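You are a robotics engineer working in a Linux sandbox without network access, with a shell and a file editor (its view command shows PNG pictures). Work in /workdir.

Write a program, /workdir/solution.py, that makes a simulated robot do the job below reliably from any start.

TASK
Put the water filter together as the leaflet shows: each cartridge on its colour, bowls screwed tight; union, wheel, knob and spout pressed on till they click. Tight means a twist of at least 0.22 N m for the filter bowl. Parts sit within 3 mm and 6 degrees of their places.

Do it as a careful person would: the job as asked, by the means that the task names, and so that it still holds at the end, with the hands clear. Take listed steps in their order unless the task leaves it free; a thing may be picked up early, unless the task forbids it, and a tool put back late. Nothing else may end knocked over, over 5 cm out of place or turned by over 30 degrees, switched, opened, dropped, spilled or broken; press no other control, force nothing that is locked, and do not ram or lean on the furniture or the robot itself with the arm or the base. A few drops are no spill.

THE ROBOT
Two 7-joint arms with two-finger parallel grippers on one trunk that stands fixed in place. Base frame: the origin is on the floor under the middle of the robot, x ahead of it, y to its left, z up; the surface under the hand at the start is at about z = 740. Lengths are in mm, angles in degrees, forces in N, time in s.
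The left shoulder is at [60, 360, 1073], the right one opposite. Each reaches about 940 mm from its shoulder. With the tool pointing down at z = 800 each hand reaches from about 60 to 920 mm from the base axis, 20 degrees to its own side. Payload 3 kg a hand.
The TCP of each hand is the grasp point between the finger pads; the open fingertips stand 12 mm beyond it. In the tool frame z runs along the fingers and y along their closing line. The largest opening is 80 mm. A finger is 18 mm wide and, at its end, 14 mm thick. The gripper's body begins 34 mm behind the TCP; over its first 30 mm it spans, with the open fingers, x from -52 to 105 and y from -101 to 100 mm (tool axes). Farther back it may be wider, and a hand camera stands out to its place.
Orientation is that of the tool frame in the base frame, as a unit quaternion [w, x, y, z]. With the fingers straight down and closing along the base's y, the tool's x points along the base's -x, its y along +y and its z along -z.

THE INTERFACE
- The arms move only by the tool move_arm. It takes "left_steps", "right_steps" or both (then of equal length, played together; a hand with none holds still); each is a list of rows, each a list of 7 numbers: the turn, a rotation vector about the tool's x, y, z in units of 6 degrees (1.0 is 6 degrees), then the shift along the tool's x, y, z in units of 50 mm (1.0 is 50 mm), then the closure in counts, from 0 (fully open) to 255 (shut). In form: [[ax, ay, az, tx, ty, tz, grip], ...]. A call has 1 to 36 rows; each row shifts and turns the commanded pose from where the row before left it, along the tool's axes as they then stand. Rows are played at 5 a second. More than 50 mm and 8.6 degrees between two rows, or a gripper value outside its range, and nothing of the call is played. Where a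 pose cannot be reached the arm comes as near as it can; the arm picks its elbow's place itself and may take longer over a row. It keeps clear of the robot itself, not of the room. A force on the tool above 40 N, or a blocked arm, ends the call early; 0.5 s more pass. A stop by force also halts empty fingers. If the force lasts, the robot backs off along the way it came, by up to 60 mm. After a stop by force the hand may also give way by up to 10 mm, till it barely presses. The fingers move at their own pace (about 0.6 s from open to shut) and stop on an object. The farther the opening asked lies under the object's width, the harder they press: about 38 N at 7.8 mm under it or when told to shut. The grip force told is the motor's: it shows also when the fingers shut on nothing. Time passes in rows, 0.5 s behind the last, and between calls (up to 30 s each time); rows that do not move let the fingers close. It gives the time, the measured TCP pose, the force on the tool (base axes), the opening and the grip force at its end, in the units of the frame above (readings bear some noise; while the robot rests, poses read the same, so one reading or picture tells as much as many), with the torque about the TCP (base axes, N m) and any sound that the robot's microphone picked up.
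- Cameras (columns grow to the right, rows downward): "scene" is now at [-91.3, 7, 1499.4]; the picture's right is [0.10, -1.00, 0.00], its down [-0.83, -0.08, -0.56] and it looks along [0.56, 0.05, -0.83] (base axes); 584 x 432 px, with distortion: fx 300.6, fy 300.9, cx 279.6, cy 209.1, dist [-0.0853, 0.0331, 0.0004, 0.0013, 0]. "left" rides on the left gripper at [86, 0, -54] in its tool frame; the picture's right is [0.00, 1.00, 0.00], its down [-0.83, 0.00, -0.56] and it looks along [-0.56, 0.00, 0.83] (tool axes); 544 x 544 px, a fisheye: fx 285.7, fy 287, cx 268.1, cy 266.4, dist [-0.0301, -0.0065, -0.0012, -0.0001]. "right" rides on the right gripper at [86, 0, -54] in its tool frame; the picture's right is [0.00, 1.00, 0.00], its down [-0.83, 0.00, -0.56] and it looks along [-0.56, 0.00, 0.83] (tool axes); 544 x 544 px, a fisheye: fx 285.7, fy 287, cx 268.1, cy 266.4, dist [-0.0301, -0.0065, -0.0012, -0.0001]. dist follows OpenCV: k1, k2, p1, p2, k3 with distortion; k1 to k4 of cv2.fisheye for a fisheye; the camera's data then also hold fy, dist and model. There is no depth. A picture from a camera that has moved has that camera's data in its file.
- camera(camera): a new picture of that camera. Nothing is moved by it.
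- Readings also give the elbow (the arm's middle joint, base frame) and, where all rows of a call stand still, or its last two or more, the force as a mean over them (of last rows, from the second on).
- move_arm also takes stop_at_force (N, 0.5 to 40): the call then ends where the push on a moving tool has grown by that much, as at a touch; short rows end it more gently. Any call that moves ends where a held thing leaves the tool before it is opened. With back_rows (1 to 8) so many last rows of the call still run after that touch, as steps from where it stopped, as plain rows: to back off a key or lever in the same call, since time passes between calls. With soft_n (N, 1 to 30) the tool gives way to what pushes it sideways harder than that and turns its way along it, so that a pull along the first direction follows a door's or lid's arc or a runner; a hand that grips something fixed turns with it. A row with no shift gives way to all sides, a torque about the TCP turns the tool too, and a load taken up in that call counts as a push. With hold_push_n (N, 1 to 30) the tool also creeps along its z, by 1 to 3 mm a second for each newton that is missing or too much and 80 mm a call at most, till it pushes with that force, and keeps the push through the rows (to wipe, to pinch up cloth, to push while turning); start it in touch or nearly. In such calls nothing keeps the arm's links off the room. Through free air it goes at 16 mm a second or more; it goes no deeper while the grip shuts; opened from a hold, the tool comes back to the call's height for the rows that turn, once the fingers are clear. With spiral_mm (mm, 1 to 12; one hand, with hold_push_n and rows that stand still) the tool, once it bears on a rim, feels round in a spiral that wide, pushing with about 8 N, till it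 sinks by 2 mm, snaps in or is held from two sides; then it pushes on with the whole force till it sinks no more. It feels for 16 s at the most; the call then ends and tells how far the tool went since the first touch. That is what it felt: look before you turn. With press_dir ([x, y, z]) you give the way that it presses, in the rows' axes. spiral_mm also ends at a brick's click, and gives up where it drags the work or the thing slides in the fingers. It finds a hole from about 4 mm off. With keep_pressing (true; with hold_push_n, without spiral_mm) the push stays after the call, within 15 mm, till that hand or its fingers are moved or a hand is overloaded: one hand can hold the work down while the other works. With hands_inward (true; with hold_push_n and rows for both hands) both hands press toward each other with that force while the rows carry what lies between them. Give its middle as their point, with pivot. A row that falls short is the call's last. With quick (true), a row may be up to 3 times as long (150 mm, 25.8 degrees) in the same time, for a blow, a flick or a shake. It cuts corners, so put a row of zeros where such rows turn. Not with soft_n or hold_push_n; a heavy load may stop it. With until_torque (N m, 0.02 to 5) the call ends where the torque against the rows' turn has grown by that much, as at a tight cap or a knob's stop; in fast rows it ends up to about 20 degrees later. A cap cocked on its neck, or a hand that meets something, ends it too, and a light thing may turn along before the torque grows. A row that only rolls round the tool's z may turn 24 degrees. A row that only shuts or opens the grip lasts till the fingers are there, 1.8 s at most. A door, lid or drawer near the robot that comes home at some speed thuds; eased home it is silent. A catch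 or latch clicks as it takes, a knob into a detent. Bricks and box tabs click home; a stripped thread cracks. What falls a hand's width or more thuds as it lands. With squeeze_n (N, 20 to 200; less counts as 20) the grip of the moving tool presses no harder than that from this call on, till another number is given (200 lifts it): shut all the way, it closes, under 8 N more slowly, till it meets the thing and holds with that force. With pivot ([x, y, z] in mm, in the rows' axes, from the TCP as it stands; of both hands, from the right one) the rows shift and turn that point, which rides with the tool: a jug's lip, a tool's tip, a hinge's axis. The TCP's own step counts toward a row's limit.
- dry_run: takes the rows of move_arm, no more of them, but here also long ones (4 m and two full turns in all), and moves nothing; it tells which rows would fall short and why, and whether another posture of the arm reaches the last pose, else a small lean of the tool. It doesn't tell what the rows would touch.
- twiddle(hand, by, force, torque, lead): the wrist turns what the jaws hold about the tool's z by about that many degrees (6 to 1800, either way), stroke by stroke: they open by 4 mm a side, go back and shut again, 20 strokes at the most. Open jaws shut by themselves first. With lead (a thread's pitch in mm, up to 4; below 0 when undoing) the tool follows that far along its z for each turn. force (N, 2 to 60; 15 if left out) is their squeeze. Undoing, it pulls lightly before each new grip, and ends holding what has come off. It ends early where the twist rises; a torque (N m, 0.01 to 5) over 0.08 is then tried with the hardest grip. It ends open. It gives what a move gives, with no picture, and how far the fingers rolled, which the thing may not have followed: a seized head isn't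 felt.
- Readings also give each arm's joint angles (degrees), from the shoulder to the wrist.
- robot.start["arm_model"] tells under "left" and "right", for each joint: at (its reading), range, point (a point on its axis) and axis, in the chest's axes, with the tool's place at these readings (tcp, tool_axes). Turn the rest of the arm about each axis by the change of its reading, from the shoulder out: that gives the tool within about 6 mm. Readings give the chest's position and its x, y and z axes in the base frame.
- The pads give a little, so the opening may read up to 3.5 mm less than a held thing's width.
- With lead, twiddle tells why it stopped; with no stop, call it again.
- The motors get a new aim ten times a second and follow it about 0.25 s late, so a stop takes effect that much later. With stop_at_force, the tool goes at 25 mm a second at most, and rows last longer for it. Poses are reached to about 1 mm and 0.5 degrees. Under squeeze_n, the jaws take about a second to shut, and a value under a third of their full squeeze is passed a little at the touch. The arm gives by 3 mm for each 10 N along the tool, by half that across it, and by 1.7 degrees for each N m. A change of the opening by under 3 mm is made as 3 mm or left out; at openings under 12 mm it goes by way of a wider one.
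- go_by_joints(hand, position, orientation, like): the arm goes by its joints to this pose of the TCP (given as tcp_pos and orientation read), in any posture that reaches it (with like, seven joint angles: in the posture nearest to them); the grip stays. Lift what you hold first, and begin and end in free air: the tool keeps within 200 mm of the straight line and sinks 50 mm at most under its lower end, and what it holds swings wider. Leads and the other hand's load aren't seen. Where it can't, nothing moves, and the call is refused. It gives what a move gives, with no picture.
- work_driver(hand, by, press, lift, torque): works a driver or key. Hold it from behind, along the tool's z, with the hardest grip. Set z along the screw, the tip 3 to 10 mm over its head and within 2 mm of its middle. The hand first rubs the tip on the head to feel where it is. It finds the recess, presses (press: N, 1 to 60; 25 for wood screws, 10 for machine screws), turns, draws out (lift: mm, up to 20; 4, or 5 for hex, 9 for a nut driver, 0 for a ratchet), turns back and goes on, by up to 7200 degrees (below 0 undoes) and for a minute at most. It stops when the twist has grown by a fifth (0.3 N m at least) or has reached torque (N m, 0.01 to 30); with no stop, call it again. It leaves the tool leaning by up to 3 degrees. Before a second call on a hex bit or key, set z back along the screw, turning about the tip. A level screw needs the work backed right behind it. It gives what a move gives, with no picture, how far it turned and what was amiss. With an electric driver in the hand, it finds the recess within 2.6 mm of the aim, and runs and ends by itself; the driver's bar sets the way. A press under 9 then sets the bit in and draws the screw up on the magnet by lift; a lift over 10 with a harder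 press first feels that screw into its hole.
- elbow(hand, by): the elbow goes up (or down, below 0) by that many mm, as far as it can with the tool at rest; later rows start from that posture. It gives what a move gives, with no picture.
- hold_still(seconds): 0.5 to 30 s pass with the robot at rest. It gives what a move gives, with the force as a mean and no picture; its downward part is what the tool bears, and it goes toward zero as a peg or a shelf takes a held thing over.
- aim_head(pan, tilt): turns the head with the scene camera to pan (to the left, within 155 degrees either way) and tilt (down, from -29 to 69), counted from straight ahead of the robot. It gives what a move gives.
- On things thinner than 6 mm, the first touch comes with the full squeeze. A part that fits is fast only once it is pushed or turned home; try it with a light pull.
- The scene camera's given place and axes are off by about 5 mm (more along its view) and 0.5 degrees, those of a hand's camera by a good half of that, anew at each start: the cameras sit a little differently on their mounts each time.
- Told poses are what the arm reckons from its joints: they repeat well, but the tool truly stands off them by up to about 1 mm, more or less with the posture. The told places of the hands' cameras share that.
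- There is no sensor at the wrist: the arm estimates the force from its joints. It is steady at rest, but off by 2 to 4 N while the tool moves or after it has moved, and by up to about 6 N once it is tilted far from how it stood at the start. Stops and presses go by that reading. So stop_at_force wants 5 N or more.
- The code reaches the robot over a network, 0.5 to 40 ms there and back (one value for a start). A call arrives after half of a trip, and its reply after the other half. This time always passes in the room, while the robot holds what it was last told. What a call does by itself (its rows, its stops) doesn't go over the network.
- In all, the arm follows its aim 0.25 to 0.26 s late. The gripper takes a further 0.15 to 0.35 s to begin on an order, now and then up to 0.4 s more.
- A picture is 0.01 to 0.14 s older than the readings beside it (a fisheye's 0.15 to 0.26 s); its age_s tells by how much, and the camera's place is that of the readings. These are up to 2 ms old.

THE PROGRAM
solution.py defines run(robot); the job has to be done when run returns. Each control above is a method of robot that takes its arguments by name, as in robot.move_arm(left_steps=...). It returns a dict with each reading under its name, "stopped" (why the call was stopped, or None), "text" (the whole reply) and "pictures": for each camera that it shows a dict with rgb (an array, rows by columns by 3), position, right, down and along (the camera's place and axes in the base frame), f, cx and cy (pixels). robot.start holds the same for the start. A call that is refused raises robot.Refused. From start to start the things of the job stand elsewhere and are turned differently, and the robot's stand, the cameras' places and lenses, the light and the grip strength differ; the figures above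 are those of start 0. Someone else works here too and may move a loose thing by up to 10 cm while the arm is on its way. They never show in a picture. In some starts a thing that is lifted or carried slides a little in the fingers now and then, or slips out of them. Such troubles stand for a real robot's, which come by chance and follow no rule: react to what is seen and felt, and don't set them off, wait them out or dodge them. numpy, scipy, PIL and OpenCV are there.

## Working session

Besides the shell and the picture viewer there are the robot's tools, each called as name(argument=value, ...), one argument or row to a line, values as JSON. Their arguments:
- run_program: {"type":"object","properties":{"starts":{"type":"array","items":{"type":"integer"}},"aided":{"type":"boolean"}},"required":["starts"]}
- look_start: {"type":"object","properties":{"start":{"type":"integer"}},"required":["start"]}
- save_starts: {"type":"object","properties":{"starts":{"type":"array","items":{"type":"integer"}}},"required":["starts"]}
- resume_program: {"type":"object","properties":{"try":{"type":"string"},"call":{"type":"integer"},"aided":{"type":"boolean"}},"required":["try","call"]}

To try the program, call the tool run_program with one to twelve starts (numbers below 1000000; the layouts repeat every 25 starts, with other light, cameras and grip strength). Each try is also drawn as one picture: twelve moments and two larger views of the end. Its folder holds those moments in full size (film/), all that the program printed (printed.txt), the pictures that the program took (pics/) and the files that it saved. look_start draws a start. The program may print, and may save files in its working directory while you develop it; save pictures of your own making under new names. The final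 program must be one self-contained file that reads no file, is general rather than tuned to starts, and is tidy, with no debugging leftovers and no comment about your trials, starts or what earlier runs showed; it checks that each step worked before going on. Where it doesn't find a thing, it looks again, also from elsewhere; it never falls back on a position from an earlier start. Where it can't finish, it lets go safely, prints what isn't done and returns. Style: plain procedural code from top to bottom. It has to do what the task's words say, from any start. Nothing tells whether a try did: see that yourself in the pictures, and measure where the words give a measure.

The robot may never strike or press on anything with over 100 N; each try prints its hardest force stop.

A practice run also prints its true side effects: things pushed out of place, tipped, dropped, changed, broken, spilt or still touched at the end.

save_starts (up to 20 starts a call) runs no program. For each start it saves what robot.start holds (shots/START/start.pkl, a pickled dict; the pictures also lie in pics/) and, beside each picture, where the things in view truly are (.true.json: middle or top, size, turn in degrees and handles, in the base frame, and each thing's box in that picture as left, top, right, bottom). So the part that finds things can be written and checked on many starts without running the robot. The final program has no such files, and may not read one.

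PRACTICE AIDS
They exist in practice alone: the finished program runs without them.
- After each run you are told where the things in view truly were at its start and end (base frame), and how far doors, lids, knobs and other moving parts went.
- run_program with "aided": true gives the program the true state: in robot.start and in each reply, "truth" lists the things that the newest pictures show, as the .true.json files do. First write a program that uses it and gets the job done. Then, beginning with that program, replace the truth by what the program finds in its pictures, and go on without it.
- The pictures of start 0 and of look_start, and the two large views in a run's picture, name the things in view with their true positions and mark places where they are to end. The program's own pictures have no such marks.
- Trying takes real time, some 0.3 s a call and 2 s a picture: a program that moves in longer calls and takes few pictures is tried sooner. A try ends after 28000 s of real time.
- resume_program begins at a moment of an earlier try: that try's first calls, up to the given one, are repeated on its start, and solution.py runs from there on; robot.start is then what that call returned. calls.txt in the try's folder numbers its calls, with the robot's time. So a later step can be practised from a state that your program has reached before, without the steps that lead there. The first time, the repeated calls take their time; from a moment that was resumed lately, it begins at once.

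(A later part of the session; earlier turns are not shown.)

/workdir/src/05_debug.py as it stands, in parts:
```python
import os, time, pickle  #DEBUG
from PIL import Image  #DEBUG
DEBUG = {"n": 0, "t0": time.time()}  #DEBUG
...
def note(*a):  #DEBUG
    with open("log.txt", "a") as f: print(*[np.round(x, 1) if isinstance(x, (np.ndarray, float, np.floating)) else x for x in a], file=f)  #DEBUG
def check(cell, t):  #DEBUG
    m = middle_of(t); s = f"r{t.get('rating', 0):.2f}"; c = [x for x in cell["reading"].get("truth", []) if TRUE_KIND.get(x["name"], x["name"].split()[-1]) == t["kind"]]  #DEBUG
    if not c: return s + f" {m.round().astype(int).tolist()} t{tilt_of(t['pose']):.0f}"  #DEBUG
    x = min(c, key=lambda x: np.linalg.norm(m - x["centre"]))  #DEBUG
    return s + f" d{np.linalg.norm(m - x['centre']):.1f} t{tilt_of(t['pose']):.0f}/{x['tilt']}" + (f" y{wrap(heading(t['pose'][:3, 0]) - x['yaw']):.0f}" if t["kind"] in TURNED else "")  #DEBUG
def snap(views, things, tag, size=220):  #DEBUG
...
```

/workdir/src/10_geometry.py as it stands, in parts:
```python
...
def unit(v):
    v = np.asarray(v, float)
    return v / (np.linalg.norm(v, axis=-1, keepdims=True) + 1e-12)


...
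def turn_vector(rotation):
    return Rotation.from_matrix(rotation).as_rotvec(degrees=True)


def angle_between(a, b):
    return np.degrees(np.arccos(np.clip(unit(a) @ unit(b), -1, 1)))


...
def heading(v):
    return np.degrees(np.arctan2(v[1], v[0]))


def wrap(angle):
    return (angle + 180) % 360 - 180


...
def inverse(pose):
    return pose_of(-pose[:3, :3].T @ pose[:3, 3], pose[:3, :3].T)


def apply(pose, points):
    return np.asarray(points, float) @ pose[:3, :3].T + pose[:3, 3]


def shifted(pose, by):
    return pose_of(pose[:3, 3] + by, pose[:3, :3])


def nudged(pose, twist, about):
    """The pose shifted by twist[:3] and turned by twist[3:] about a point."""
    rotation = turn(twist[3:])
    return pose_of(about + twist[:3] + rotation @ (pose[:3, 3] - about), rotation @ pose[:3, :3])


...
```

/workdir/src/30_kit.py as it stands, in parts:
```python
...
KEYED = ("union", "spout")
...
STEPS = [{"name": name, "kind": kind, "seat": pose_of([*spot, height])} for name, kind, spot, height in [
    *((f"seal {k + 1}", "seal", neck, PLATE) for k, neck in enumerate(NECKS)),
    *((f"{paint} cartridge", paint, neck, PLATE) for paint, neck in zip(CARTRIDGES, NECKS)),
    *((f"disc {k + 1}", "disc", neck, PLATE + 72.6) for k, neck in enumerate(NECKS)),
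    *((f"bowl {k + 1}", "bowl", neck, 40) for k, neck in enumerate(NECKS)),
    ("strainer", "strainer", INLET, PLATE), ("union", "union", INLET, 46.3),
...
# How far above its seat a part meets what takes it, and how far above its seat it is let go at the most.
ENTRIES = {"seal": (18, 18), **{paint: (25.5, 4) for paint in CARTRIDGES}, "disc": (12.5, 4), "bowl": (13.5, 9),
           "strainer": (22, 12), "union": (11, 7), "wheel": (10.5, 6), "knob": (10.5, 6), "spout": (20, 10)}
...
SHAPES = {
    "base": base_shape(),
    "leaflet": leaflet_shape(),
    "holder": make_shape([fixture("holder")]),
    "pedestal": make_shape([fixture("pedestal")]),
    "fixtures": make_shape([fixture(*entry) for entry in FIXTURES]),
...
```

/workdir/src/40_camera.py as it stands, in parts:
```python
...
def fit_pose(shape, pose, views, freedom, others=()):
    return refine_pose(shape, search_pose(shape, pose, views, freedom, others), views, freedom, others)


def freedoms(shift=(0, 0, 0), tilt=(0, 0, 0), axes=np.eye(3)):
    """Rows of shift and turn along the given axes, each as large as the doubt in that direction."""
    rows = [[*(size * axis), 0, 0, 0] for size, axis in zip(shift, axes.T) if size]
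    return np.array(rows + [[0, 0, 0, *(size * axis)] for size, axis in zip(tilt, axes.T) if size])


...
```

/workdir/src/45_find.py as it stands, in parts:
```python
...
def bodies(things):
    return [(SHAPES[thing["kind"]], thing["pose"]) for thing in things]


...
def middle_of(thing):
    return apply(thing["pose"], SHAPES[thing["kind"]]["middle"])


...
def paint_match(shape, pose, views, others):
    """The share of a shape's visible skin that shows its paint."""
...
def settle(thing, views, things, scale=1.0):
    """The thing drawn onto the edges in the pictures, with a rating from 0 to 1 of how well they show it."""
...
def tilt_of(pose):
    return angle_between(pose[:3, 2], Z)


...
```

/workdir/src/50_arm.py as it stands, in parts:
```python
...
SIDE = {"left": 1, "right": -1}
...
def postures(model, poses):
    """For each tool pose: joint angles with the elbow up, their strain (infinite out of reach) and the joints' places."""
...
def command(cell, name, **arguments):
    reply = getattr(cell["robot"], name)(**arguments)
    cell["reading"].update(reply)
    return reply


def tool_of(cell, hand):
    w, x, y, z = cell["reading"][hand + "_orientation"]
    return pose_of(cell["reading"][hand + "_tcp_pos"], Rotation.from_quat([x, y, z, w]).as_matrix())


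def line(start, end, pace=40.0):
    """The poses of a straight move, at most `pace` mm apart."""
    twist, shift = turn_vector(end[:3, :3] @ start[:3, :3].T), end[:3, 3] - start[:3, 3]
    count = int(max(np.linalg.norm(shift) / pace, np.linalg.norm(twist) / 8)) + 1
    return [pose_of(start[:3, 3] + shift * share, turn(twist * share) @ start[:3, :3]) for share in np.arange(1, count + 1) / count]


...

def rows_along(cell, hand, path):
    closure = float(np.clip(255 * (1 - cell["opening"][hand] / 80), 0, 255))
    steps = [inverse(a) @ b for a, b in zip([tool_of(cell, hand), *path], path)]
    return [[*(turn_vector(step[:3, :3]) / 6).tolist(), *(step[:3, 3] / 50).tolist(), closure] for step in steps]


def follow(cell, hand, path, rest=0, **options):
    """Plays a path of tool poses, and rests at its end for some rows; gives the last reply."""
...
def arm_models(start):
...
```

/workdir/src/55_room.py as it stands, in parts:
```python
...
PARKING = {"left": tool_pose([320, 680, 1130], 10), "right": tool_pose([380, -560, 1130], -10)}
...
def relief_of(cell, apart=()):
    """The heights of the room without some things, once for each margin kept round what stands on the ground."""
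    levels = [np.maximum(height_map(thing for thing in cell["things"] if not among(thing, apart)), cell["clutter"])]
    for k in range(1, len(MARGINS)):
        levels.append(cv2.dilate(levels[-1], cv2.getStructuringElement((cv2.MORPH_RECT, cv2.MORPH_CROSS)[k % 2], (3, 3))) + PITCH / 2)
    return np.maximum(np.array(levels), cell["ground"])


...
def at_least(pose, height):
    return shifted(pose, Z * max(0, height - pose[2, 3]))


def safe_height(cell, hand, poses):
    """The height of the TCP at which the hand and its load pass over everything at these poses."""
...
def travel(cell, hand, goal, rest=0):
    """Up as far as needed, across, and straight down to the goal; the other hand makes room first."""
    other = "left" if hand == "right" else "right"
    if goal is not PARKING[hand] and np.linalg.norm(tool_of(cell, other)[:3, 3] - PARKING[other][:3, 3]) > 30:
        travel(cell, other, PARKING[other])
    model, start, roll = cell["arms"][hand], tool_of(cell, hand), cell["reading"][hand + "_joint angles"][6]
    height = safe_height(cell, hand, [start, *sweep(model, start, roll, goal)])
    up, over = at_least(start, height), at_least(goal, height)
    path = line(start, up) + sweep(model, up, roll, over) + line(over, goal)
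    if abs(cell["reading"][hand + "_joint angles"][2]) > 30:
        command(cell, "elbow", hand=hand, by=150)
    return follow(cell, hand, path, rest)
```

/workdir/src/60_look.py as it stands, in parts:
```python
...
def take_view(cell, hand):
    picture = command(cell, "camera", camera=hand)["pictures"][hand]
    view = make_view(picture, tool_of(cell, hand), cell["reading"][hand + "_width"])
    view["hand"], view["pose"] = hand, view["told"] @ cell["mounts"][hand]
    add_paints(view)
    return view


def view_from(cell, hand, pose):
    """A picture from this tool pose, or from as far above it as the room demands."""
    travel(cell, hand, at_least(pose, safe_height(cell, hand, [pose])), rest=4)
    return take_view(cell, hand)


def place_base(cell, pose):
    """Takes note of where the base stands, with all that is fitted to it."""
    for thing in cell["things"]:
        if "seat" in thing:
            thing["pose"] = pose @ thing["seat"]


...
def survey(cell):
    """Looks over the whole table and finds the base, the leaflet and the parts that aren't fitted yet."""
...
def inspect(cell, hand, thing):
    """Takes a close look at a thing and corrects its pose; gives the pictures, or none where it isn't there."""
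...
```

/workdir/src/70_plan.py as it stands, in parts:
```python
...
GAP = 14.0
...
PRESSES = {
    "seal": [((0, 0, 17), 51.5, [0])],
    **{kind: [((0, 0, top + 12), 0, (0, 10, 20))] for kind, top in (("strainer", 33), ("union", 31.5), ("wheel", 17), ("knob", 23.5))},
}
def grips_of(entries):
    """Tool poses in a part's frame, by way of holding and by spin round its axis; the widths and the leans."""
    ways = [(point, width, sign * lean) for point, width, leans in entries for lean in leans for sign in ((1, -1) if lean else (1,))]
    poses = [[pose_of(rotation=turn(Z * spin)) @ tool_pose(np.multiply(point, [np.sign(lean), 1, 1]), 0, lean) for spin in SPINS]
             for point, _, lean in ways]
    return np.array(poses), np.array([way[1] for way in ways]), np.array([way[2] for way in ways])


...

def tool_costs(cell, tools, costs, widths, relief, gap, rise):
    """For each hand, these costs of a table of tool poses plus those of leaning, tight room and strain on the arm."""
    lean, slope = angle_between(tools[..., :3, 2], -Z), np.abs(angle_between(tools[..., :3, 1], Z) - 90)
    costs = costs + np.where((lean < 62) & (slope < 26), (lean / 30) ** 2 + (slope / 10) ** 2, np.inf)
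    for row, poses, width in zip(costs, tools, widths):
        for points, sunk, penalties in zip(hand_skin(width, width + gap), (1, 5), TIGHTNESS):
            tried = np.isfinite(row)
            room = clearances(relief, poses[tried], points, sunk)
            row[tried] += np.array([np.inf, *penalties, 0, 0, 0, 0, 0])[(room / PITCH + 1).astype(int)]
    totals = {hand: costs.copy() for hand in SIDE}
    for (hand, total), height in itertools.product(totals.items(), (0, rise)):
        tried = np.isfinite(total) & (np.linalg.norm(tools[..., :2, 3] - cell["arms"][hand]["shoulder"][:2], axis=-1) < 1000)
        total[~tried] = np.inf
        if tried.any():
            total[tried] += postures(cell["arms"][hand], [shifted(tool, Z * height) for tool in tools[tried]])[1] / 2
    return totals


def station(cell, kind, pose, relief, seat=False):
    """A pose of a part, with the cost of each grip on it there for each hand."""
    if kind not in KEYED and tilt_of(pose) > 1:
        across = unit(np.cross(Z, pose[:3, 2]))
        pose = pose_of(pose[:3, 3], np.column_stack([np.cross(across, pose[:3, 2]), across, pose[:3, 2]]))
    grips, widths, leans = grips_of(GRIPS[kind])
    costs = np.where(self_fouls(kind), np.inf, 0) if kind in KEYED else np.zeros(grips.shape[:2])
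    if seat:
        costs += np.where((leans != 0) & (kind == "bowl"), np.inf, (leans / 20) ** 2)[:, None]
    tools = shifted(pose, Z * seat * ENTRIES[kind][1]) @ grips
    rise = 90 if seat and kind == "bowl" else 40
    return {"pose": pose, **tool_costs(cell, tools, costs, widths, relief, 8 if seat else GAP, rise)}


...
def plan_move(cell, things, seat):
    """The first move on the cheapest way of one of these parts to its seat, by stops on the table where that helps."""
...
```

```bash
cd /workdir && cat > src/80_handle.py <<'E'
# ---------------------------------------------------------------------------
# Taking a part, keeping track of it in the fingers, and putting it down.
# ---------------------------------------------------------------------------

def way_out(tool):
    """Upward, but square to the fingers' closing line."""
    return unit(Z - tool[2, 1] * tool[:3, 1])


def set_jaws(cell, hand, width):
    cell["opening"][hand] = min(width, 80)
    return follow(cell, hand, [tool_of(cell, hand)], rest=1)


def feel_to(cell, hand, goal, force, pace=2.5):
    """A straight move that ends early at a touch."""
    return follow(cell, hand, in_reach(cell, hand, line(tool_of(cell, hand), goal, pace)), stop_at_force=force)


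def back_off(cell, hand, distance=30, rest=0):
    tool = tool_of(cell, hand)
    return follow(cell, hand, in_reach(cell, hand, line(tool, shifted(tool, distance * way_out(tool)), 8)), rest)


def holds(cell, hand):
    load = cell["held"][hand]
    return load is not None and abs(cell["reading"][hand + "_width"] - load["width"]) < min(4.5, 0.55 * load["width"])


def load_pose(cell, hand):
    return tool_of(cell, hand) @ cell["held"][hand]["grasp"]


def pick_up(cell, move, views):
    """Looks at the part once more from right above, takes it and lifts it; tells whether the hand holds it."""
    hand, thing, width = move["hand"], move["thing"], move["width"]
    kind, grip = thing["kind"], move["from"] @ move["grip"]
    thing["missed"] = [*thing.get("missed", ()), grip]
    cell["opening"][hand] = min(80, width + GAP)
    view = view_from(cell, hand, grip)
    found = settle(thing, [*views, view], cell["things"], 0.4)
    correction = found["pose"] @ inverse(thing["pose"])
    painted = paint_match(SHAPES[kind], found["pose"], [view], bodies(other for other in cell["things"] if other is not thing))
    note(" pregrasp", check(cell, found), "moved", middle_of(found) - middle_of(thing), "paint", round(painted, 2), round(found["painted"], 2))  #DEBUG
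    snap([view], [found], "pregrasp")  #DEBUG
    if painted < 0.4 * found["painted"]:
        return False
    thing.update(found)
    grip = correction @ grip
    above = shifted(grip, 20 * way_out(grip))
    path = line(tool_of(cell, hand), above, 5) + line(above, shifted(grip, -5 * Z * (kind == "seal")), 2.5)
    follow(cell, hand, path, stop_at_force=5 if kind == "seal" else 8)
    short = tool_of(cell, hand)[2, 3] - grip[2, 3]
    note(" down", tool_of(cell, hand)[:3, 3] - grip[:3, 3], cell["reading"]["stopped"] and cell["reading"]["stopped"][:60])  #DEBUG
    if short < -1.4:
        back_off(cell, hand, -short)
    if short < 3:
        set_jaws(cell, hand, 0)
        grasp = inverse(move["grip"])
        landing = (inverse(tool_of(cell, hand)) @ grip)[:3, 3] * [1, 0, kind != "seal"]
        cell["held"][hand] = {"kind": kind, "grasp": shifted(grasp, landing), "width": width}
    note(" shut", cell["reading"][hand + "_width"], cell["reading"][hand + "_grasp_force"], "of", width)  #DEBUG
    if not holds(cell, hand):
        cell["held"][hand] = None
        set_jaws(cell, hand, width + GAP)
        back_off(cell, hand)
        return False
    cell["things"] = [other for other in cell["things"] if other is not thing]
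    back_off(cell, hand)
    return True


def measure_load(cell, hand, view):
    """Finds how the part lies in the fingers now; tells whether it is still there."""
    if not holds(cell, hand):
        return False
    load, tool, others = cell["held"][hand], tool_of(cell, hand), bodies(cell["things"])
    kind, shape, pose = load["kind"], SHAPES[load["kind"]], load_pose(cell, hand)
    level = np.column_stack([np.cross(tool[:3, 1], way_out(tool)), tool[:3, 1], way_out(tool)])
    spin = freedoms(tilt=(0, 0, 2 * (kind in KEYED)), axes=pose[:3, :3]).reshape(-1, 6)
    kept = fit_pose(shape, pose, [view], np.vstack([freedoms((0.6, 0.4, 0), (0.4, 1, 0), level), spin]), others)
    slid = max((fit_pose(shape, nudged(pose, np.r_[-drop * Z, swing * level[:, 1]], tool[:3, 3]), [view],
                         np.vstack([freedoms((2, 0.5, 2), (0.7, 4, 0), level), 2 * spin]), others)
                for drop, swing in ((0, 0), (5, 0), (0, 12), (0, -12))), key=lambda fit: fit[1])
    for fit in (kept, slid): note("  load", (fit[0] - pose)[:3, 3] @ level, turn_vector(fit[0][:3, :3] @ pose[:3, :3].T) @ level, round(fit[1], 2))  #DEBUG
    drift = np.linalg.norm(apply(slid[0], shape["middle"]) - apply(kept[0], shape["middle"]))
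    if drift > 1.5 and slid[1] > kept[1] + 0.07:
        load["grasp"] = inverse(tool) @ slid[0]
    elif kind != "seal":
        load["grasp"] = inverse(tool) @ kept[0]
    note("  load is", check(cell, {"kind": kind, "pose": load_pose(cell, hand)}), "w", cell["reading"][hand + "_width"])  #DEBUG
    return True


def carry_over(cell, hand, pose):
    """Takes the load to a safe height over this pose; gives a picture from there, or None if the part is lost."""
    view = view_from(cell, hand, pose @ inverse(cell["held"][hand]["grasp"]))
    return view if measure_load(cell, hand, view) else None


def let_go(cell, hand, gap=GAP):
    """Opens the fingers and draws them away; gives the part as it was left."""
    load = cell["held"][hand]
    thing = {"kind": load["kind"], "pose": load_pose(cell, hand)}
    set_jaws(cell, hand, load["width"] + gap)
    cell["held"][hand] = None
    back_off(cell, hand)
    return thing


def put_down(cell, hand, poses):
    """Sets the load down at the first of these poses where nothing is in its way."""
    for pose in poses:
        if carry_over(cell, hand, pose) is None:
            return
        goal = pose @ inverse(cell["held"][hand]["grasp"])
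        if not feel_to(cell, hand, shifted(goal, 8 * Z), 8, 5)["stopped"]:
            feel_to(cell, hand, shifted(goal, -8 * Z), 6, 2)
        note(" put down", load_pose(cell, hand)[:3, 3] - pose[:3, 3], cell["reading"][hand + "_width"])  #DEBUG
        if load_pose(cell, hand)[2, 3] < pose[2, 3] + 6:
            break
    cell["things"].append(let_go(cell, hand))
E
cat > src/85_fit.py <<'E'
# ---------------------------------------------------------------------------
# Fitting a part to the base.
# ---------------------------------------------------------------------------

CLICKING = ("union", "wheel", "knob", "spout")
TIGHT = 0.3


def measure_base(cell, hand, view):
    """Corrects the base's pose by a picture; tells whether the picture shows it there."""
    load = cell["held"][hand]
    others = bodies(cell["things"][1:]) + ([(SHAPES[load["kind"]], load_pose(cell, hand))] if load else [])
    fits = [fit_pose(SHAPES["base"], cell["base"]["pose"], [view], scale * freedoms((1, 1, 0.5), (0, 0, 0.4)), others) for scale in (1, 3)]
    pose, matched = max(fits, key=lambda fit: fit[1])
    note("  base", (pose - cell["base"]["pose"])[:3, 3], round(wrap(heading(pose[:3, 0]) - heading(cell["base"]["pose"][:3, 0])), 2), [round(f[1], 2) for f in fits])  #DEBUG
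    if matched > DOUBTFUL:
        place_base(cell, pose)
    return matched > DOUBTFUL


def measure_seat(cell, step, views):
    """Where a part has to go: a disc follows the top of its cartridge, which has some play."""
    seat = cell["base"]["pose"] @ step["seat"]
    if step["kind"] == "disc":
        host = min(cell["fitted"][3:6], key=lambda thing: np.linalg.norm(middle_of(thing) - seat[:3, 3]))
        others = bodies(other for other in cell["things"] if other is not host)
        pose, matched = fit_pose(SHAPES[host["kind"]], host["pose"], views, freedoms((0.7, 0.7, 0), (0.5, 0.5, 0)), others)
        offset = (apply(pose, [0, 0, 85]) - seat[:3, 3]) * [1, 1, 0]
        note("  host", offset, round(matched, 2))  #DEBUG
        if matched > DOUBTFUL and np.linalg.norm(offset) < 4:
            seat = shifted(seat, offset)
    return seat


def height_over(cell, hand, seat):
    return load_pose(cell, hand)[2, 3] - seat[2, 3]


def insert(cell, hand, step, spin):
    """Brings the load over its seat and lowers it in, feeling round for it where it misses; gives the seat or None."""
    kind, (entry, release) = step["kind"], ENTRIES[step["kind"]]
    above = carry_over(cell, hand, cell["base"]["pose"] @ step["seat"] @ spin)
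    if above is None or not measure_base(cell, hand, above):
        return None
    for attempt in range(4):
        seat = measure_seat(cell, step, [above]) @ spin
        goal = seat @ inverse(cell["held"][hand]["grasp"])
        over = shifted(goal, Z * max(entry + 7, tool_of(cell, hand)[2, 3] - goal[2, 3] - 10))
        path = line(tool_of(cell, hand), over, 5) + line(over, shifted(goal, Z * (entry + 7)), 5)
        blocked = follow(cell, hand, in_reach(cell, hand, path), rest=4, stop_at_force=8)["stopped"]
        if blocked:
            note(" blocked", height_over(cell, hand, seat), blocked[:70])  #DEBUG
            back_off(cell, hand, 12, rest=4)
        view = take_view(cell, hand)
        if not (measure_load(cell, hand, view) and measure_base(cell, hand, view)):
            return None
        snap([above, view], [{"kind": kind, "pose": load_pose(cell, hand)}, cell["base"]], "hover")  #DEBUG
        if blocked:
            continue
        seat = measure_seat(cell, step, [view]) @ spin
        goal = seat @ inverse(cell["held"][hand]["grasp"])
        over = shifted(goal, Z * (entry + 4))
        path = line(tool_of(cell, hand), over, 2) + line(over, shifted(goal, -4 * Z), 2)
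        cell["clicks"] = 0
        follow(cell, hand, path, stop_at_force=5 if kind == "seal" else 8)
        note(" insert", load_pose(cell, hand)[:3, 3] - seat[:3, 3], cell["reading"][hand + "_wrist_force"], cell["clicks"])  #DEBUG
        if release < height_over(cell, hand, seat) < entry - 3:
            feel_to(cell, hand, shifted(goal, -8 * Z), 18)
            note(" harder", load_pose(cell, hand)[:3, 3] - seat[:3, 3])  #DEBUG
        elif release < height_over(cell, hand, seat) and attempt > 0:
            down = (tool_of(cell, hand)[:3, :3].T @ -Z).tolist()
            reply = follow(cell, hand, [tool_of(cell, hand)], rest=4, hold_push_n=10, spiral_mm=4, press_dir=down)
            note(" spiral", load_pose(cell, hand)[:3, 3] - seat[:3, 3], reply["stopped"])  #DEBUG
        if not holds(cell, hand):
            return None
        if height_over(cell, hand, seat) <= release:
            return seat
        back_off(cell, hand, max(4, entry + 7 - height_over(cell, hand, seat)))
    return None


def pressing_pose(cell, hand, kind, pose, along=None):
    """The tool pose in which the fingertips bear on a part, if need be with their closing line along a direction."""
    grips, widths, leans = grips_of(PRESSES[kind])
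    tools = pose @ grips
    costs = (leans[:, None] / 10) ** 2 + np.abs(tools[..., :3, :3] - tool_of(cell, hand)[:3, :3]).max((2, 3))
    if along is not None:
        costs += 12 * (1 - (tools[..., :3, 1] @ unit(along)) ** 2)
    costs = tool_costs(cell, tools, costs, widths, relief_of(cell), 0, 40)[hand]
    return tools.reshape(-1, 4, 4)[costs.argmin()] if np.isfinite(costs.min()) else None


def hover(cell, hand, tool, height):
    """Takes the empty hand from a safe height to a little above a tool pose."""
    travel(cell, hand, at_least(tool, max(safe_height(cell, hand, [tool]), tool[2, 3] + height)))
    return not feel_to(cell, hand, shifted(tool, Z * height), 8, 5)["stopped"]


def press(cell, hand, kind, seat, force, along=None):
    """Presses a part home with the fingertips; gives how far above its seat they left it."""
    tool = pressing_pose(cell, hand, kind, seat, along)
    if tool is None:
        return np.inf
    set_jaws(cell, hand, PRESSES[kind][0][1])
    if hover(cell, hand, tool, ENTRIES[kind][1] + 10):
        feel_to(cell, hand, shifted(tool, -12 * Z), force, 2)
    height = tool_of(cell, hand)[2, 3] - tool[2, 3]
    note(" press", tool_of(cell, hand)[:3, 3] - tool[:3, 3], cell["reading"][hand + "_wrist_force"], cell["clicks"])  #DEBUG
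    back_off(cell, hand, 35)
    return height


def look_at_fit(cell, hand, step, heights):
    """The part as a picture from above shows it, looked for at these heights over its seat."""
    tool = tool_of(cell, hand)
    set_jaws(cell, hand, max(cell["opening"][hand], 60))
    view = view_from(cell, hand, tool)
    measure_base(cell, hand, view)
    seat = cell["base"]["pose"] @ step["seat"]
    found = max((settle({"kind": step["kind"], "pose": shifted(seat, Z * height)}, [view], cell["things"], 0.6) for height in heights),
                key=lambda thing: thing["rating"])
    note(" seen", found["pose"][:3, 3] - seat[:3, 3], check(cell, found))  #DEBUG
    snap([view], [found], "fit")  #DEBUG
    return found, found["pose"][:3, 3] - seat[:3, 3]


def centre_seal(cell, hand, seat, offset):
    """Nudges a seal that rides on its neck's rim to the middle, with a finger on either side."""
    tool = pressing_pose(cell, hand, "seal", seat, offset * [1, 1, 0])
    if tool is not None:
        set_jaws(cell, hand, 70)
        if hover(cell, hand, tool, 12):
            set_jaws(cell, hand, 57.5)
            set_jaws(cell, hand, 64)
        back_off(cell, hand)


def home_seal(cell, hand, step):
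    along = None
    for _ in range(4):
        height = press(cell, hand, "seal", cell["base"]["pose"] @ step["seat"], 32, along)
        found, offset = look_at_fit(cell, hand, step, (0, 5, 10, 16))
        if found["rating"] < DOUBTFUL:
            return False
        if height < 2 and np.linalg.norm(offset) < 2.5 and tilt_of(found["pose"]) < 5:
            return True
        along = found["pose"][:3, 2] * [1, 1, 0] if tilt_of(found["pose"]) > 3 else offset * [1, 1, 0]
        if offset[2] > 8:
            centre_seal(cell, hand, cell["base"]["pose"] @ step["seat"], along)
    return False


def screw_tight(cell, hand):
    """Turns the bowl till its twist has twice risen to the torque asked for."""
    stops = 0
    for _ in range(5):
        reply = command(cell, "twiddle", hand=hand, by=90 if stops else 900, force=30, torque=TIGHT, lead=3)
        note(" twiddle", tool_of(cell, hand)[:3, 3], reply.get("fingers rolled"), reply.get("strokes"), reply["stopped"], reply[hand + "_wrist_torque"])  #DEBUG
        stops += "rose to the torque" in (reply["stopped"] or "")
        if stops == 2:
            break
    return stops == 2


def fit(cell, hand, step, spin):
    """Fits the load; tells whether it is home and fast. The hand keeps a part that didn't go in."""
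    kind = step["kind"]
    seat = insert(cell, hand, step, spin)
    if seat is None:
        return False
    if kind in CLICKING and not cell["clicks"]:
        feel_to(cell, hand, shifted(tool_of(cell, hand), -16 * Z), 26, 1.5)
        note(" push", load_pose(cell, hand)[:3, 3] - seat[:3, 3], cell["reading"][hand + "_wrist_force"], cell["clicks"])  #DEBUG
    height = height_over(cell, hand, seat)
    fast = screw_tight(cell, hand) if kind == "bowl" else True
    let_go(cell, hand, GAP if kind == "bowl" else 7)
    if kind == "seal":
        return home_seal(cell, hand, step)
    if kind == "strainer" and height > 2:
        press(cell, hand, kind, cell["base"]["pose"] @ step["seat"], 10)
    for _ in range(2):
        if kind in CLICKING and kind in PRESSES and not cell["clicks"]:
            press(cell, hand, kind, cell["base"]["pose"] @ step["seat"], 33)
    found, offset = look_at_fit(cell, hand, step, (0, 5))
    return fast and found["rating"] > DOUBTFUL and np.linalg.norm(offset) < 3.5 and (cell["clicks"] > 0 or kind not in CLICKING)
E
cat > src/90_job.py <<'E'
# ---------------------------------------------------------------------------
# The job.
# ---------------------------------------------------------------------------

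def advance(cell, step):
    """Makes one move toward a step; tells whether the step is done. What surprises it calls for a new survey."""
    if cell["unsure"]:
        cell["unsure"] = not survey(cell)
        if cell["unsure"]:
            return False
    seat = cell["base"]["pose"] @ step["seat"]
    parts = [thing for thing in cell["things"] if thing["kind"] == step["kind"] and "seat" not in thing]
    move = plan_move(cell, parts, seat) if parts else {"cost": np.inf}
    views = inspect(cell, move["hand"], move["thing"]) if np.isfinite(move["cost"]) else []
    if not views:
        note("nothing seen", len(parts), move["cost"])  #DEBUG
        cell["unsure"] = True
        return False
    hand = move["thing"]["seen by"] = move["hand"]
    move = plan_move(cell, [move["thing"]], seat)
    if np.isfinite(move["cost"]): note(step["name"], move["hand"], "cost", move["cost"], "lean", angle_between(move["grip"][:3, 2], -Z), "seat" if move["seats"] else move["to"][:3, 3], "t", cell["reading"]["time_s"], round(time.time() - DEBUG["t0"]))  #DEBUG
    if move.get("hand") != hand or not pick_up(cell, move, views):
        return False
    if move["seats"] and fit(cell, hand, step, inverse(seat) @ move["to"]):
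        cell["fitted"].append({"kind": step["kind"], "seat": step["seat"], "pose": cell["base"]["pose"] @ step["seat"]})
        cell["things"].append(cell["fitted"][-1])
        return True
    if holds(cell, hand):
        put_down(cell, hand, [move["from"]] if move["seats"] else [move["to"], move["from"]])
    cell["unsure"] = move["seats"] or cell["held"][hand] is not None
    cell["held"][hand] = None
    return False


def run(robot):
    cell = {"robot": robot, "reading": dict(robot.start), "arms": arm_models(robot.start), "opening": dict.fromkeys(SIDE, 80),
            "held": dict.fromkeys(SIDE), "mounts": dict.fromkeys(SIDE, UNCALIBRATED), "base": {"seat": np.eye(4)}, "fitted": [],
            "surveys": 0, "unsure": True, "clicks": 0}
    for step in STEPS:
        note("==", step["name"], "call", DEBUG.get("calls")); keep(cell)  #DEBUG
        if not any(advance(cell, step) for _ in range(TRIES)):
            break
    for hand in SIDE:
        travel(cell, hand, PARKING[hand])
    undone = [step["name"] for step in STEPS[len(cell["fitted"]):]]
    print("Not done: " + ", ".join(undone) if undone else "The filter is assembled.")
    note("END", undone, cell["reading"]["time_s"], round(time.time() - DEBUG["t0"]))  #DEBUG
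E
sed -i 's/^def advance/TRIES = 5\n\n\ndef advance/' src/90_job.py
cat >> src/05_debug.py <<'E'
def keep(cell):  #DEBUG
    pickle.dump({k: v for k, v in cell.items() if k not in ("robot", "reading", "ground", "clutter", "bare")} | {k: (cell[k].astype(np.float16) if k != "bare" else np.packbits(cell[k])) for k in ("ground", "clutter", "bare") if k in cell}, gzip.open(f"cell{len(cell['fitted'])}.pkl.gz", "wb"))  #DEBUG
E
sed -i 's/^import os, time, pickle/import os, time, pickle, gzip/' src/05_debug.py
python - <<'E'
p='/workdir/src/50_arm.py'; s=open(p).read()
s=s.replace('''    cell["reading"].update(reply)
''','''    cell["reading"].update(reply)
    cell["clicks"] += "snap" in str(reply.get("heard"))
    DEBUG["calls"] = DEBUG.get("calls", 0) + 1  #DEBUG
    if reply.get("heard") or (reply["stopped"] and "changed by as much" not in reply["stopped"]): note("   !", name, reply.get("heard"), reply["stopped"])  #DEBUG
''')
s=s.replace('''def rows_along(''','''def in_reach(cell, hand, path):
    """The path, with the tool leaning back toward the shoulder wherever it would not reach otherwise."""
    model, load, leans, eased = cell["arms"][hand], cell["held"][hand], (0, 1.5, 3, 5, 8, 12, 17), []
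    for pose in path:
        if np.linalg.norm(apply(pose, [0, 0, -200]) - model["shoulder"]) > 770:
            pivot = (pose @ load["grasp"] if load else pose)[:3, 3]
            axis = unit(np.cross(pose[:3, 3] - model["shoulder"], Z))
            options = [nudged(pose, np.r_[0, 0, 0, lean * axis], pivot) for lean in leans]
            pose = options[np.isfinite(postures(model, options)[1]).argmax()]
        eased += line(eased[-1] if eased else tool_of(cell, hand), pose, 48)
    return eased


def rows_along(''')
open(p,'w').write(s)
p='/workdir/src/55_room.py'; s=open(p).read()
s=s.replace("return follow(cell, hand, path, rest)","return follow(cell, hand, in_reach(cell, hand, path), rest)")
open(p,'w').write(s)
p='/workdir/src/70_plan.py'; s=open(p).read()
s=s.replace('''    rise = 90 if seat and kind == "bowl" else 40
''','').replace("8 if seat else GAP, rise)","8 if seat else GAP)").replace("relief, gap, rise):","relief, gap):").replace("(0, rise))","(0, 45))")
open(p,'w').write(s)
p='/workdir/src/85_fit.py'; s=open(p).read()
s=s.replace("relief_of(cell), 0, 40)","relief_of(cell), 0)")
open(p,'w').write(s)
p='/workdir/src/30_kit.py'; s=open(p).read()
s=s.replace('"seal": (18, 18)','"seal": (18, 21)')
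open(p,'w').write(s)
E
cat > build.py <<'E'
import glob, re, sys
final = len(sys.argv) > 1 and sys.argv[1] == 'final'
files = sorted(glob.glob('/workdir/src/[0-9]*.py'))
parts = [open(f).read().strip('\n') for f in files]
if final:
    parts = ['\n'.join(l for l in p.split('\n') if not l.rstrip().endswith('#DEBUG')).strip('\n') for p in parts]
open('/workdir/solution.py', 'w').write('\n\n\n'.join(p for p in parts if p) + '\n')
E
python build.py && python -c "import solution" && python -m pyflakes solution.py 2>&1 | head
```

```text
python3.13: No module named pyflakes
```

```bash
cd /workdir && cat >> src/05_debug.py <<'E'
def restore(cell):  #DEBUG
    if not os.path.exists("/workdir/resume.txt") or cell["reading"]["time_s"] < 1: return 0  #DEBUG
    cell.update(pickle.load(gzip.open(open("/workdir/resume.txt").read().strip()))); cell["ground"] = np.float32(cell["ground"]); cell["clutter"] = np.float32(cell["clutter"])  #DEBUG
    cell["bare"] = np.unpackbits(cell["bare"])[:cell["ground"].size].reshape(cell["ground"].shape) > 0; DEBUG["calls"] = cell.pop("calls"); return len(cell["fitted"])  #DEBUG
E
python - <<'E'
p='/workdir/src/05_debug.py'; s=open(p).read()
s=s.replace('''pickle.dump({k: v for k, v in cell.items()''','''pickle.dump({"calls": DEBUG.get("calls", 0)} | {k: v for k, v in cell.items()''')
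open(p,'w').write(s)
p='/workdir/src/90_job.py'; s=open(p).read()
s=s.replace('''    for step in STEPS:
''','''    restore(cell)  #DEBUG
    for step in STEPS:
        if STEPS.index(step) < len(cell["fitted"]): continue  #DEBUG
''').replace('if STEPS.index(step) <','if [s["name"] for s in STEPS].index(step["name"]) <')
s=s.replace('"arms": arm_models(robot.start), ','"arms": arm_models(robot.start) if "arm_model" in robot.start else None, ') if 0 else s
s=s.replace('''def run(robot):
''','''def run(robot):
    if "arm_model" not in robot.start: robot.start["arm_model"] = pickle.load(open("/workdir/shots/1/start.pkl", "rb"))["arm_model"]  #DEBUG
''')
open(p,'w').write(s)
E
ls shots/1; python build.py
```

```text
pics
start.pkl
```

run_program(
  starts=[1,3],
  aided=true,
)

```text
start 1: the program ran to its end; ended at 1801 s after 691 calls; force stops 0; side effects: none; picture: runs/028_start1/film.png
truly, at the start (base frame, mm): filter base middle [470.0, 67.0, 770.0], turned 9.0 degrees; bowl seal middle [417.0, 287.0, 758.0], turned -88.0 degrees; sediment cartridge middle [502.0, 465.0, 790.0], turned 139.0 degrees; centring disc middle [415.0, 365.0, 760.0], turned -88.0 degrees; bowl seal middle [502.0, 289.0, 758.0], turned -88.0 degrees; carbon cartridge middle [624.0, 464.0, 790.0], turned -88.0 degrees; centring disc middle [326.0, 362.0, 759.0], turned 43.0 degrees; bowl seal middle [587.0, 291.0, 758.0], turned -88.0 degrees; mineral cartridge middle [421.0, 477.0, 790.0], turned -47.0 degrees; centring disc middle [561.0, 360.0, 759.0], turned 86.0 degrees; inlet strainer middle [514.0, 354.0, 764.0], turned 76.0 degrees; filter bowl middle [353.0, -234.0, 776.0], turned 35.0 degrees; filter bowl middle [488.0, -389.0, 776.0], turned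 -147.0 degrees; filter bowl middle [596.0, -289.0, 777.0], turned 74.0 degrees; hose union middle [341.0, 455.0, 764.0], turned 109.0 degrees; month wheel middle [504.0, -283.0, 756.0], turned -133.0 degrees
truly, at the end (base frame, mm): filter base middle [469.0, 68.0, 770.0], turned 9.0 degrees; bowl seal middle [374.0, 84.0, 777.0], turned 146.0 degrees; sediment cartridge middle [374.0, 83.0, 817.0], turned 133.0 degrees; centring disc middle [555.0, 112.0, 859.0], turned -4.0 degrees; bowl seal middle [465.0, 97.0, 777.0], turned -154.0 degrees; carbon cartridge middle [464.0, 97.0, 817.0], turned -139.0 degrees; bowl seal middle [556.0, 112.0, 777.0], turned -171.0 degrees; mineral cartridge middle [555.0, 112.0, 817.0], turned -108.0 degrees; centring disc middle [465.0, 97.0, 859.0], turned 5.0 degrees; inlet strainer middle [353.0, 7.0, 791.0], turned -99.0 degrees; filter bowl middle [464.0, 97.0, 837.0], turned -38.0 degrees; filter bowl middle [555.0, 112.0, 837.0], turned 92.0 degrees; filter bowl middle [373.0, 83.0, 837.0], turned -9.0 degrees; hose union middle [341.0, 455.0, 764.0], turned 109.0 degrees; month wheel middle [504.0, -283.0, 756.0], turned -133.0 degrees; flow knob middle [497.0, -205.0, 760.0], turned 147.0 degrees
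Not done: strainer, union, wheel, knob, spout

start 3: the program ran to its end; ended at 922 s after 390 calls; force stops 2, the hardest at 55 N; side effects: none; picture: runs/028_start3/film.png
truly, at the start (base frame, mm): filter base middle [530.0, 81.0, 770.0], turned 160.0 degrees; bowl seal middle [467.0, 307.0, 758.0], turned -88.0 degrees; sediment cartridge middle [536.0, 490.0, 790.0], turned 15.0 degrees; centring disc middle [479.0, 408.0, 759.0], turned -14.0 degrees; bowl seal middle [552.0, 310.0, 758.0], turned -88.0 degrees; carbon cartridge middle [568.0, 561.0, 759.0], turned 4.0 degrees; centring disc middle [560.0, 406.0, 759.0], turned 96.0 degrees; bowl seal middle [637.0, 314.0, 758.0], turned -88.0 degrees; mineral cartridge middle [444.0, 480.0, 790.0], turned -125.0 degrees; centring disc middle [707.0, 511.0, 751.0], turned 108.0 degrees; inlet strainer middle [483.0, 238.0, 747.0], turned 7.0 degrees; filter bowl middle [632.0, -150.0, 776.0], turned 173.0 degrees; filter bowl middle [661.0, -361.0, 776.0], turned -150.0 degrees; filter bowl middle [564.0, -294.0, 777.0], turned 112.0 degrees; hose union middle [370.0, 432.0, 764.0], turned 170.0 degrees; month wheel middle [413.0, -154.0, 756.0], turned -58.0 degrees
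truly, at the end (base frame, mm): filter base middle [530.0, 80.0, 770.0], turned 160.0 degrees; bowl seal middle [607.0, 21.0, 777.0], turned 153.0 degrees; sediment cartridge middle [606.0, 21.0, 817.0], turned 10.0 degrees; centring disc middle [434.0, 84.0, 859.0], turned -112.0 degrees; bowl seal middle [434.0, 84.0, 777.0], turned -43.0 degrees; carbon cartridge middle [519.0, 52.0, 817.0], turned 14.0 degrees; centring disc middle [519.0, 53.0, 859.0], turned 162.0 degrees; bowl seal middle [520.0, 52.0, 778.0], turned -36.0 degrees; mineral cartridge middle [434.0, 84.0, 817.0], turned -113.0 degrees; centring disc middle [607.0, 21.0, 859.0], turned 88.0 degrees; inlet strainer middle [483.0, 238.0, 747.0], turned 7.0 degrees; filter bowl middle [610.0, -133.0, 776.0], turned 175.0 degrees; filter bowl middle [606.0, 20.0, 837.0], turned 52.0 degrees; filter bowl middle [548.0, -282.0, 777.0], turned 114.0 degrees; hose union middle [371.0, 432.0, 764.0], turned 170.0 degrees; month wheel middle [392.0, -144.0, 756.0], turned -56.0 degrees
Not done: bowl 2, bowl 3, strainer, union, wheel, knob, spout
```

```bash
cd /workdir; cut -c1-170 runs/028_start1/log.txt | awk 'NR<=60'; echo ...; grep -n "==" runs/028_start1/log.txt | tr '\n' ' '
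```

```text
== seal 1 call None
bowl ['r0.52 d1.1 t90/90', 'r0.51 d0.9 t90/90', 'r0.51 d0.8 t90/90', 'r0.11 d84.4 t92/90']
orange ['r0.57 d1.6 t0/0', 'r0.06 d279.8 t1/0']
union ['r0.67 d1.3 t1/0 y-0']
cream ['r0.47 d1.3 t1/0']
black ['r0.62 d2.0 t0/0']
seal ['r0.53 d1.1 t1/0', 'r0.50 d1.2 t1/0', 'r0.45 d0.9 t0/0', 'r0.09 d53.6 t0/0']
wheel ['r0.51 d1.2 t2/0']
knob ['r0.57 [496, -206, 759] t1', 'r0.31 [432, 757, 756] t19']
disc ['r0.36 d0.8 t3/0', 'r0.35 d373.9 t177/0', 'r0.34 d1.0 t3/3', 'r0.33 d0.4 t0/0']
spout ['r0.33 [269, -317, 804] t1', 'r0.31 [420, 748, 752] t91']
strainer ['r0.43 d372.5 t111/0', 'r0.28 d405.0 t98/0']
inspect right seal r0.58 d1.8 t1/0
seal 1 right cost 2.5 lean 0.0 seat t 197.9 257
 pregrasp r0.58 d1.8 t1/0 moved [ 0.  0. -0.] paint 0.8 0.8
 down [ 0.4  0.3 -0.2] stopped in row 13 (right hand): the force on the tool change
 shut 3.9 37.1 of 3.9
  load [ 0.1  0.6 -0. ] [-0.2 -1.   0. ] 0.5
  load [ 0.6  0.4 -0.9] [-0.2 -1.9 -0. ] 0.5
  load is r0.00 d1.1 t0/1 w 3.9
  base [ 0.3 -0.5 -0.4] -0.1 [np.float64(0.73), np.float64(0.73)]
  load [-0.   0.3 -0. ] [-0.1 -0.3 -0. ] 0.5
  load [ 0.5  0.  -0.5] [-0.4 -0.7 -0. ] 0.5
  load is r0.00 d1.5 t0/1 w 3.9
  base [ 0.  -0.3  0.2] -0.0 [np.float64(0.73), np.float64(0.73)]
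 insert [-0.5  0.4 16.3] [-0.6, 0.6, -0.2] 0
 press [ 0.   0.5 15.9] [-0.5, 0.0, -0.4] 0
  base [-0.2  0.3 -0.2] 0.0 [np.float64(0.71), np.float64(0.71)]
 seen [-0.2  0.7  9.2] r0.62 d1.5 t1/1
 press [ 0.3  0.7 -0.5] [-5.2, -5.6, 24.2] 0
  base [ 0.3 -0.   0.2] 0.0 [np.float64(0.67), np.float64(0.67)]
 seen [ 0.4  0.7 -0.3] r0.64 d1.3 t0/0
== seal 2 call 122
inspect left seal r0.59 d1.2 t1/0
seal 2 left cost 2.5 lean 0.0 seat t 270.7 326
 pregrasp r0.60 d1.2 t1/0 moved [ 0.   0.  -0.1] paint 0.9 0.9
 down [-0.6 -0.   0.2] stopped in row 14 (left hand): the force on the tool changed
 shut 4.0 36.9 of 3.9
  load [0.2 0.9 0. ] [-0.  -1.8  0. ] 0.3
  load [ 1.7  0.5 -1.2] [-0.1 -2.8  0. ] 0.4
  load is r0.00 d1.7 t3/1 w 3.9
  base [1.4 1.2 0.7] 0.2 [np.float64(0.71), np.float64(0.71)]
  load [-0.   0.3  0. ] [-0.2 -0.1  0. ] 0.4
  load [-0.8  0.8  0.8] [-0.1  0.3  0. ] 0.4
  load is r0.00 d2.4 t0/2 w 3.9
  base [ 0.3 -0.3  0.1] 0.0 [np.float64(0.66), np.float64(0.66)]
 insert [-0.3 -0.7 15.3] [-0.3, 1.0, 1.9] 0
 press [-0.  -0.3 16.4] [-0.6, 1.6, 3.2] 0
  base [-0.1  0.2 -0.2] 0.0 [np.float64(0.7), np.float64(0.71)]
 seen [ 1.  -0.6 15.7] r0.56 d0.8 t1/1
 press [ 0.2 -0.4 16.2] [-1.8, 0.5, 4.4] 0
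  base [-0.1  0.1  0.1] 0.0 [np.float64(0.71), np.float64(0.71)]
 seen [ 0.7 -0.7 15.4] r0.55 d1.0 t0/1
 press [-0.6 -0.4 15.9] [-2.9, 0.6, 4.5] 0
  base [-0.1  0.1 -0.1] -0.0 [np.float64(0.7), np.float64(0.7)]
 seen [ 0.3 -0.5 15.2] r0.52 d0.7 t1/3
 press [ 0.  -1.2 -0.8] [-8.9, 4.3, 27.8] 0
  base [ 0.2 -0.  -0.1] 0.0 [np.float64(0.71), np.float64(0.71)]
 seen [ 0.1 -0.8 -0. ] r0.67 d1.4 t2/0
== seal 3 call 189
...
1:== seal 1 call None 33:== seal 2 call 122 60:== seal 3 call 189 81:== cream cartridge call 227 98:== black cartridge call 246 115:== orange cartridge call 265 132:== disc 1 call 284 151:== disc 2 call 306 170:== disc 3 call 326 197:== bowl 1 call 404 227:== bowl 2 call 441 266:== bowl 3 call 497 305:== strainer call 595 
```

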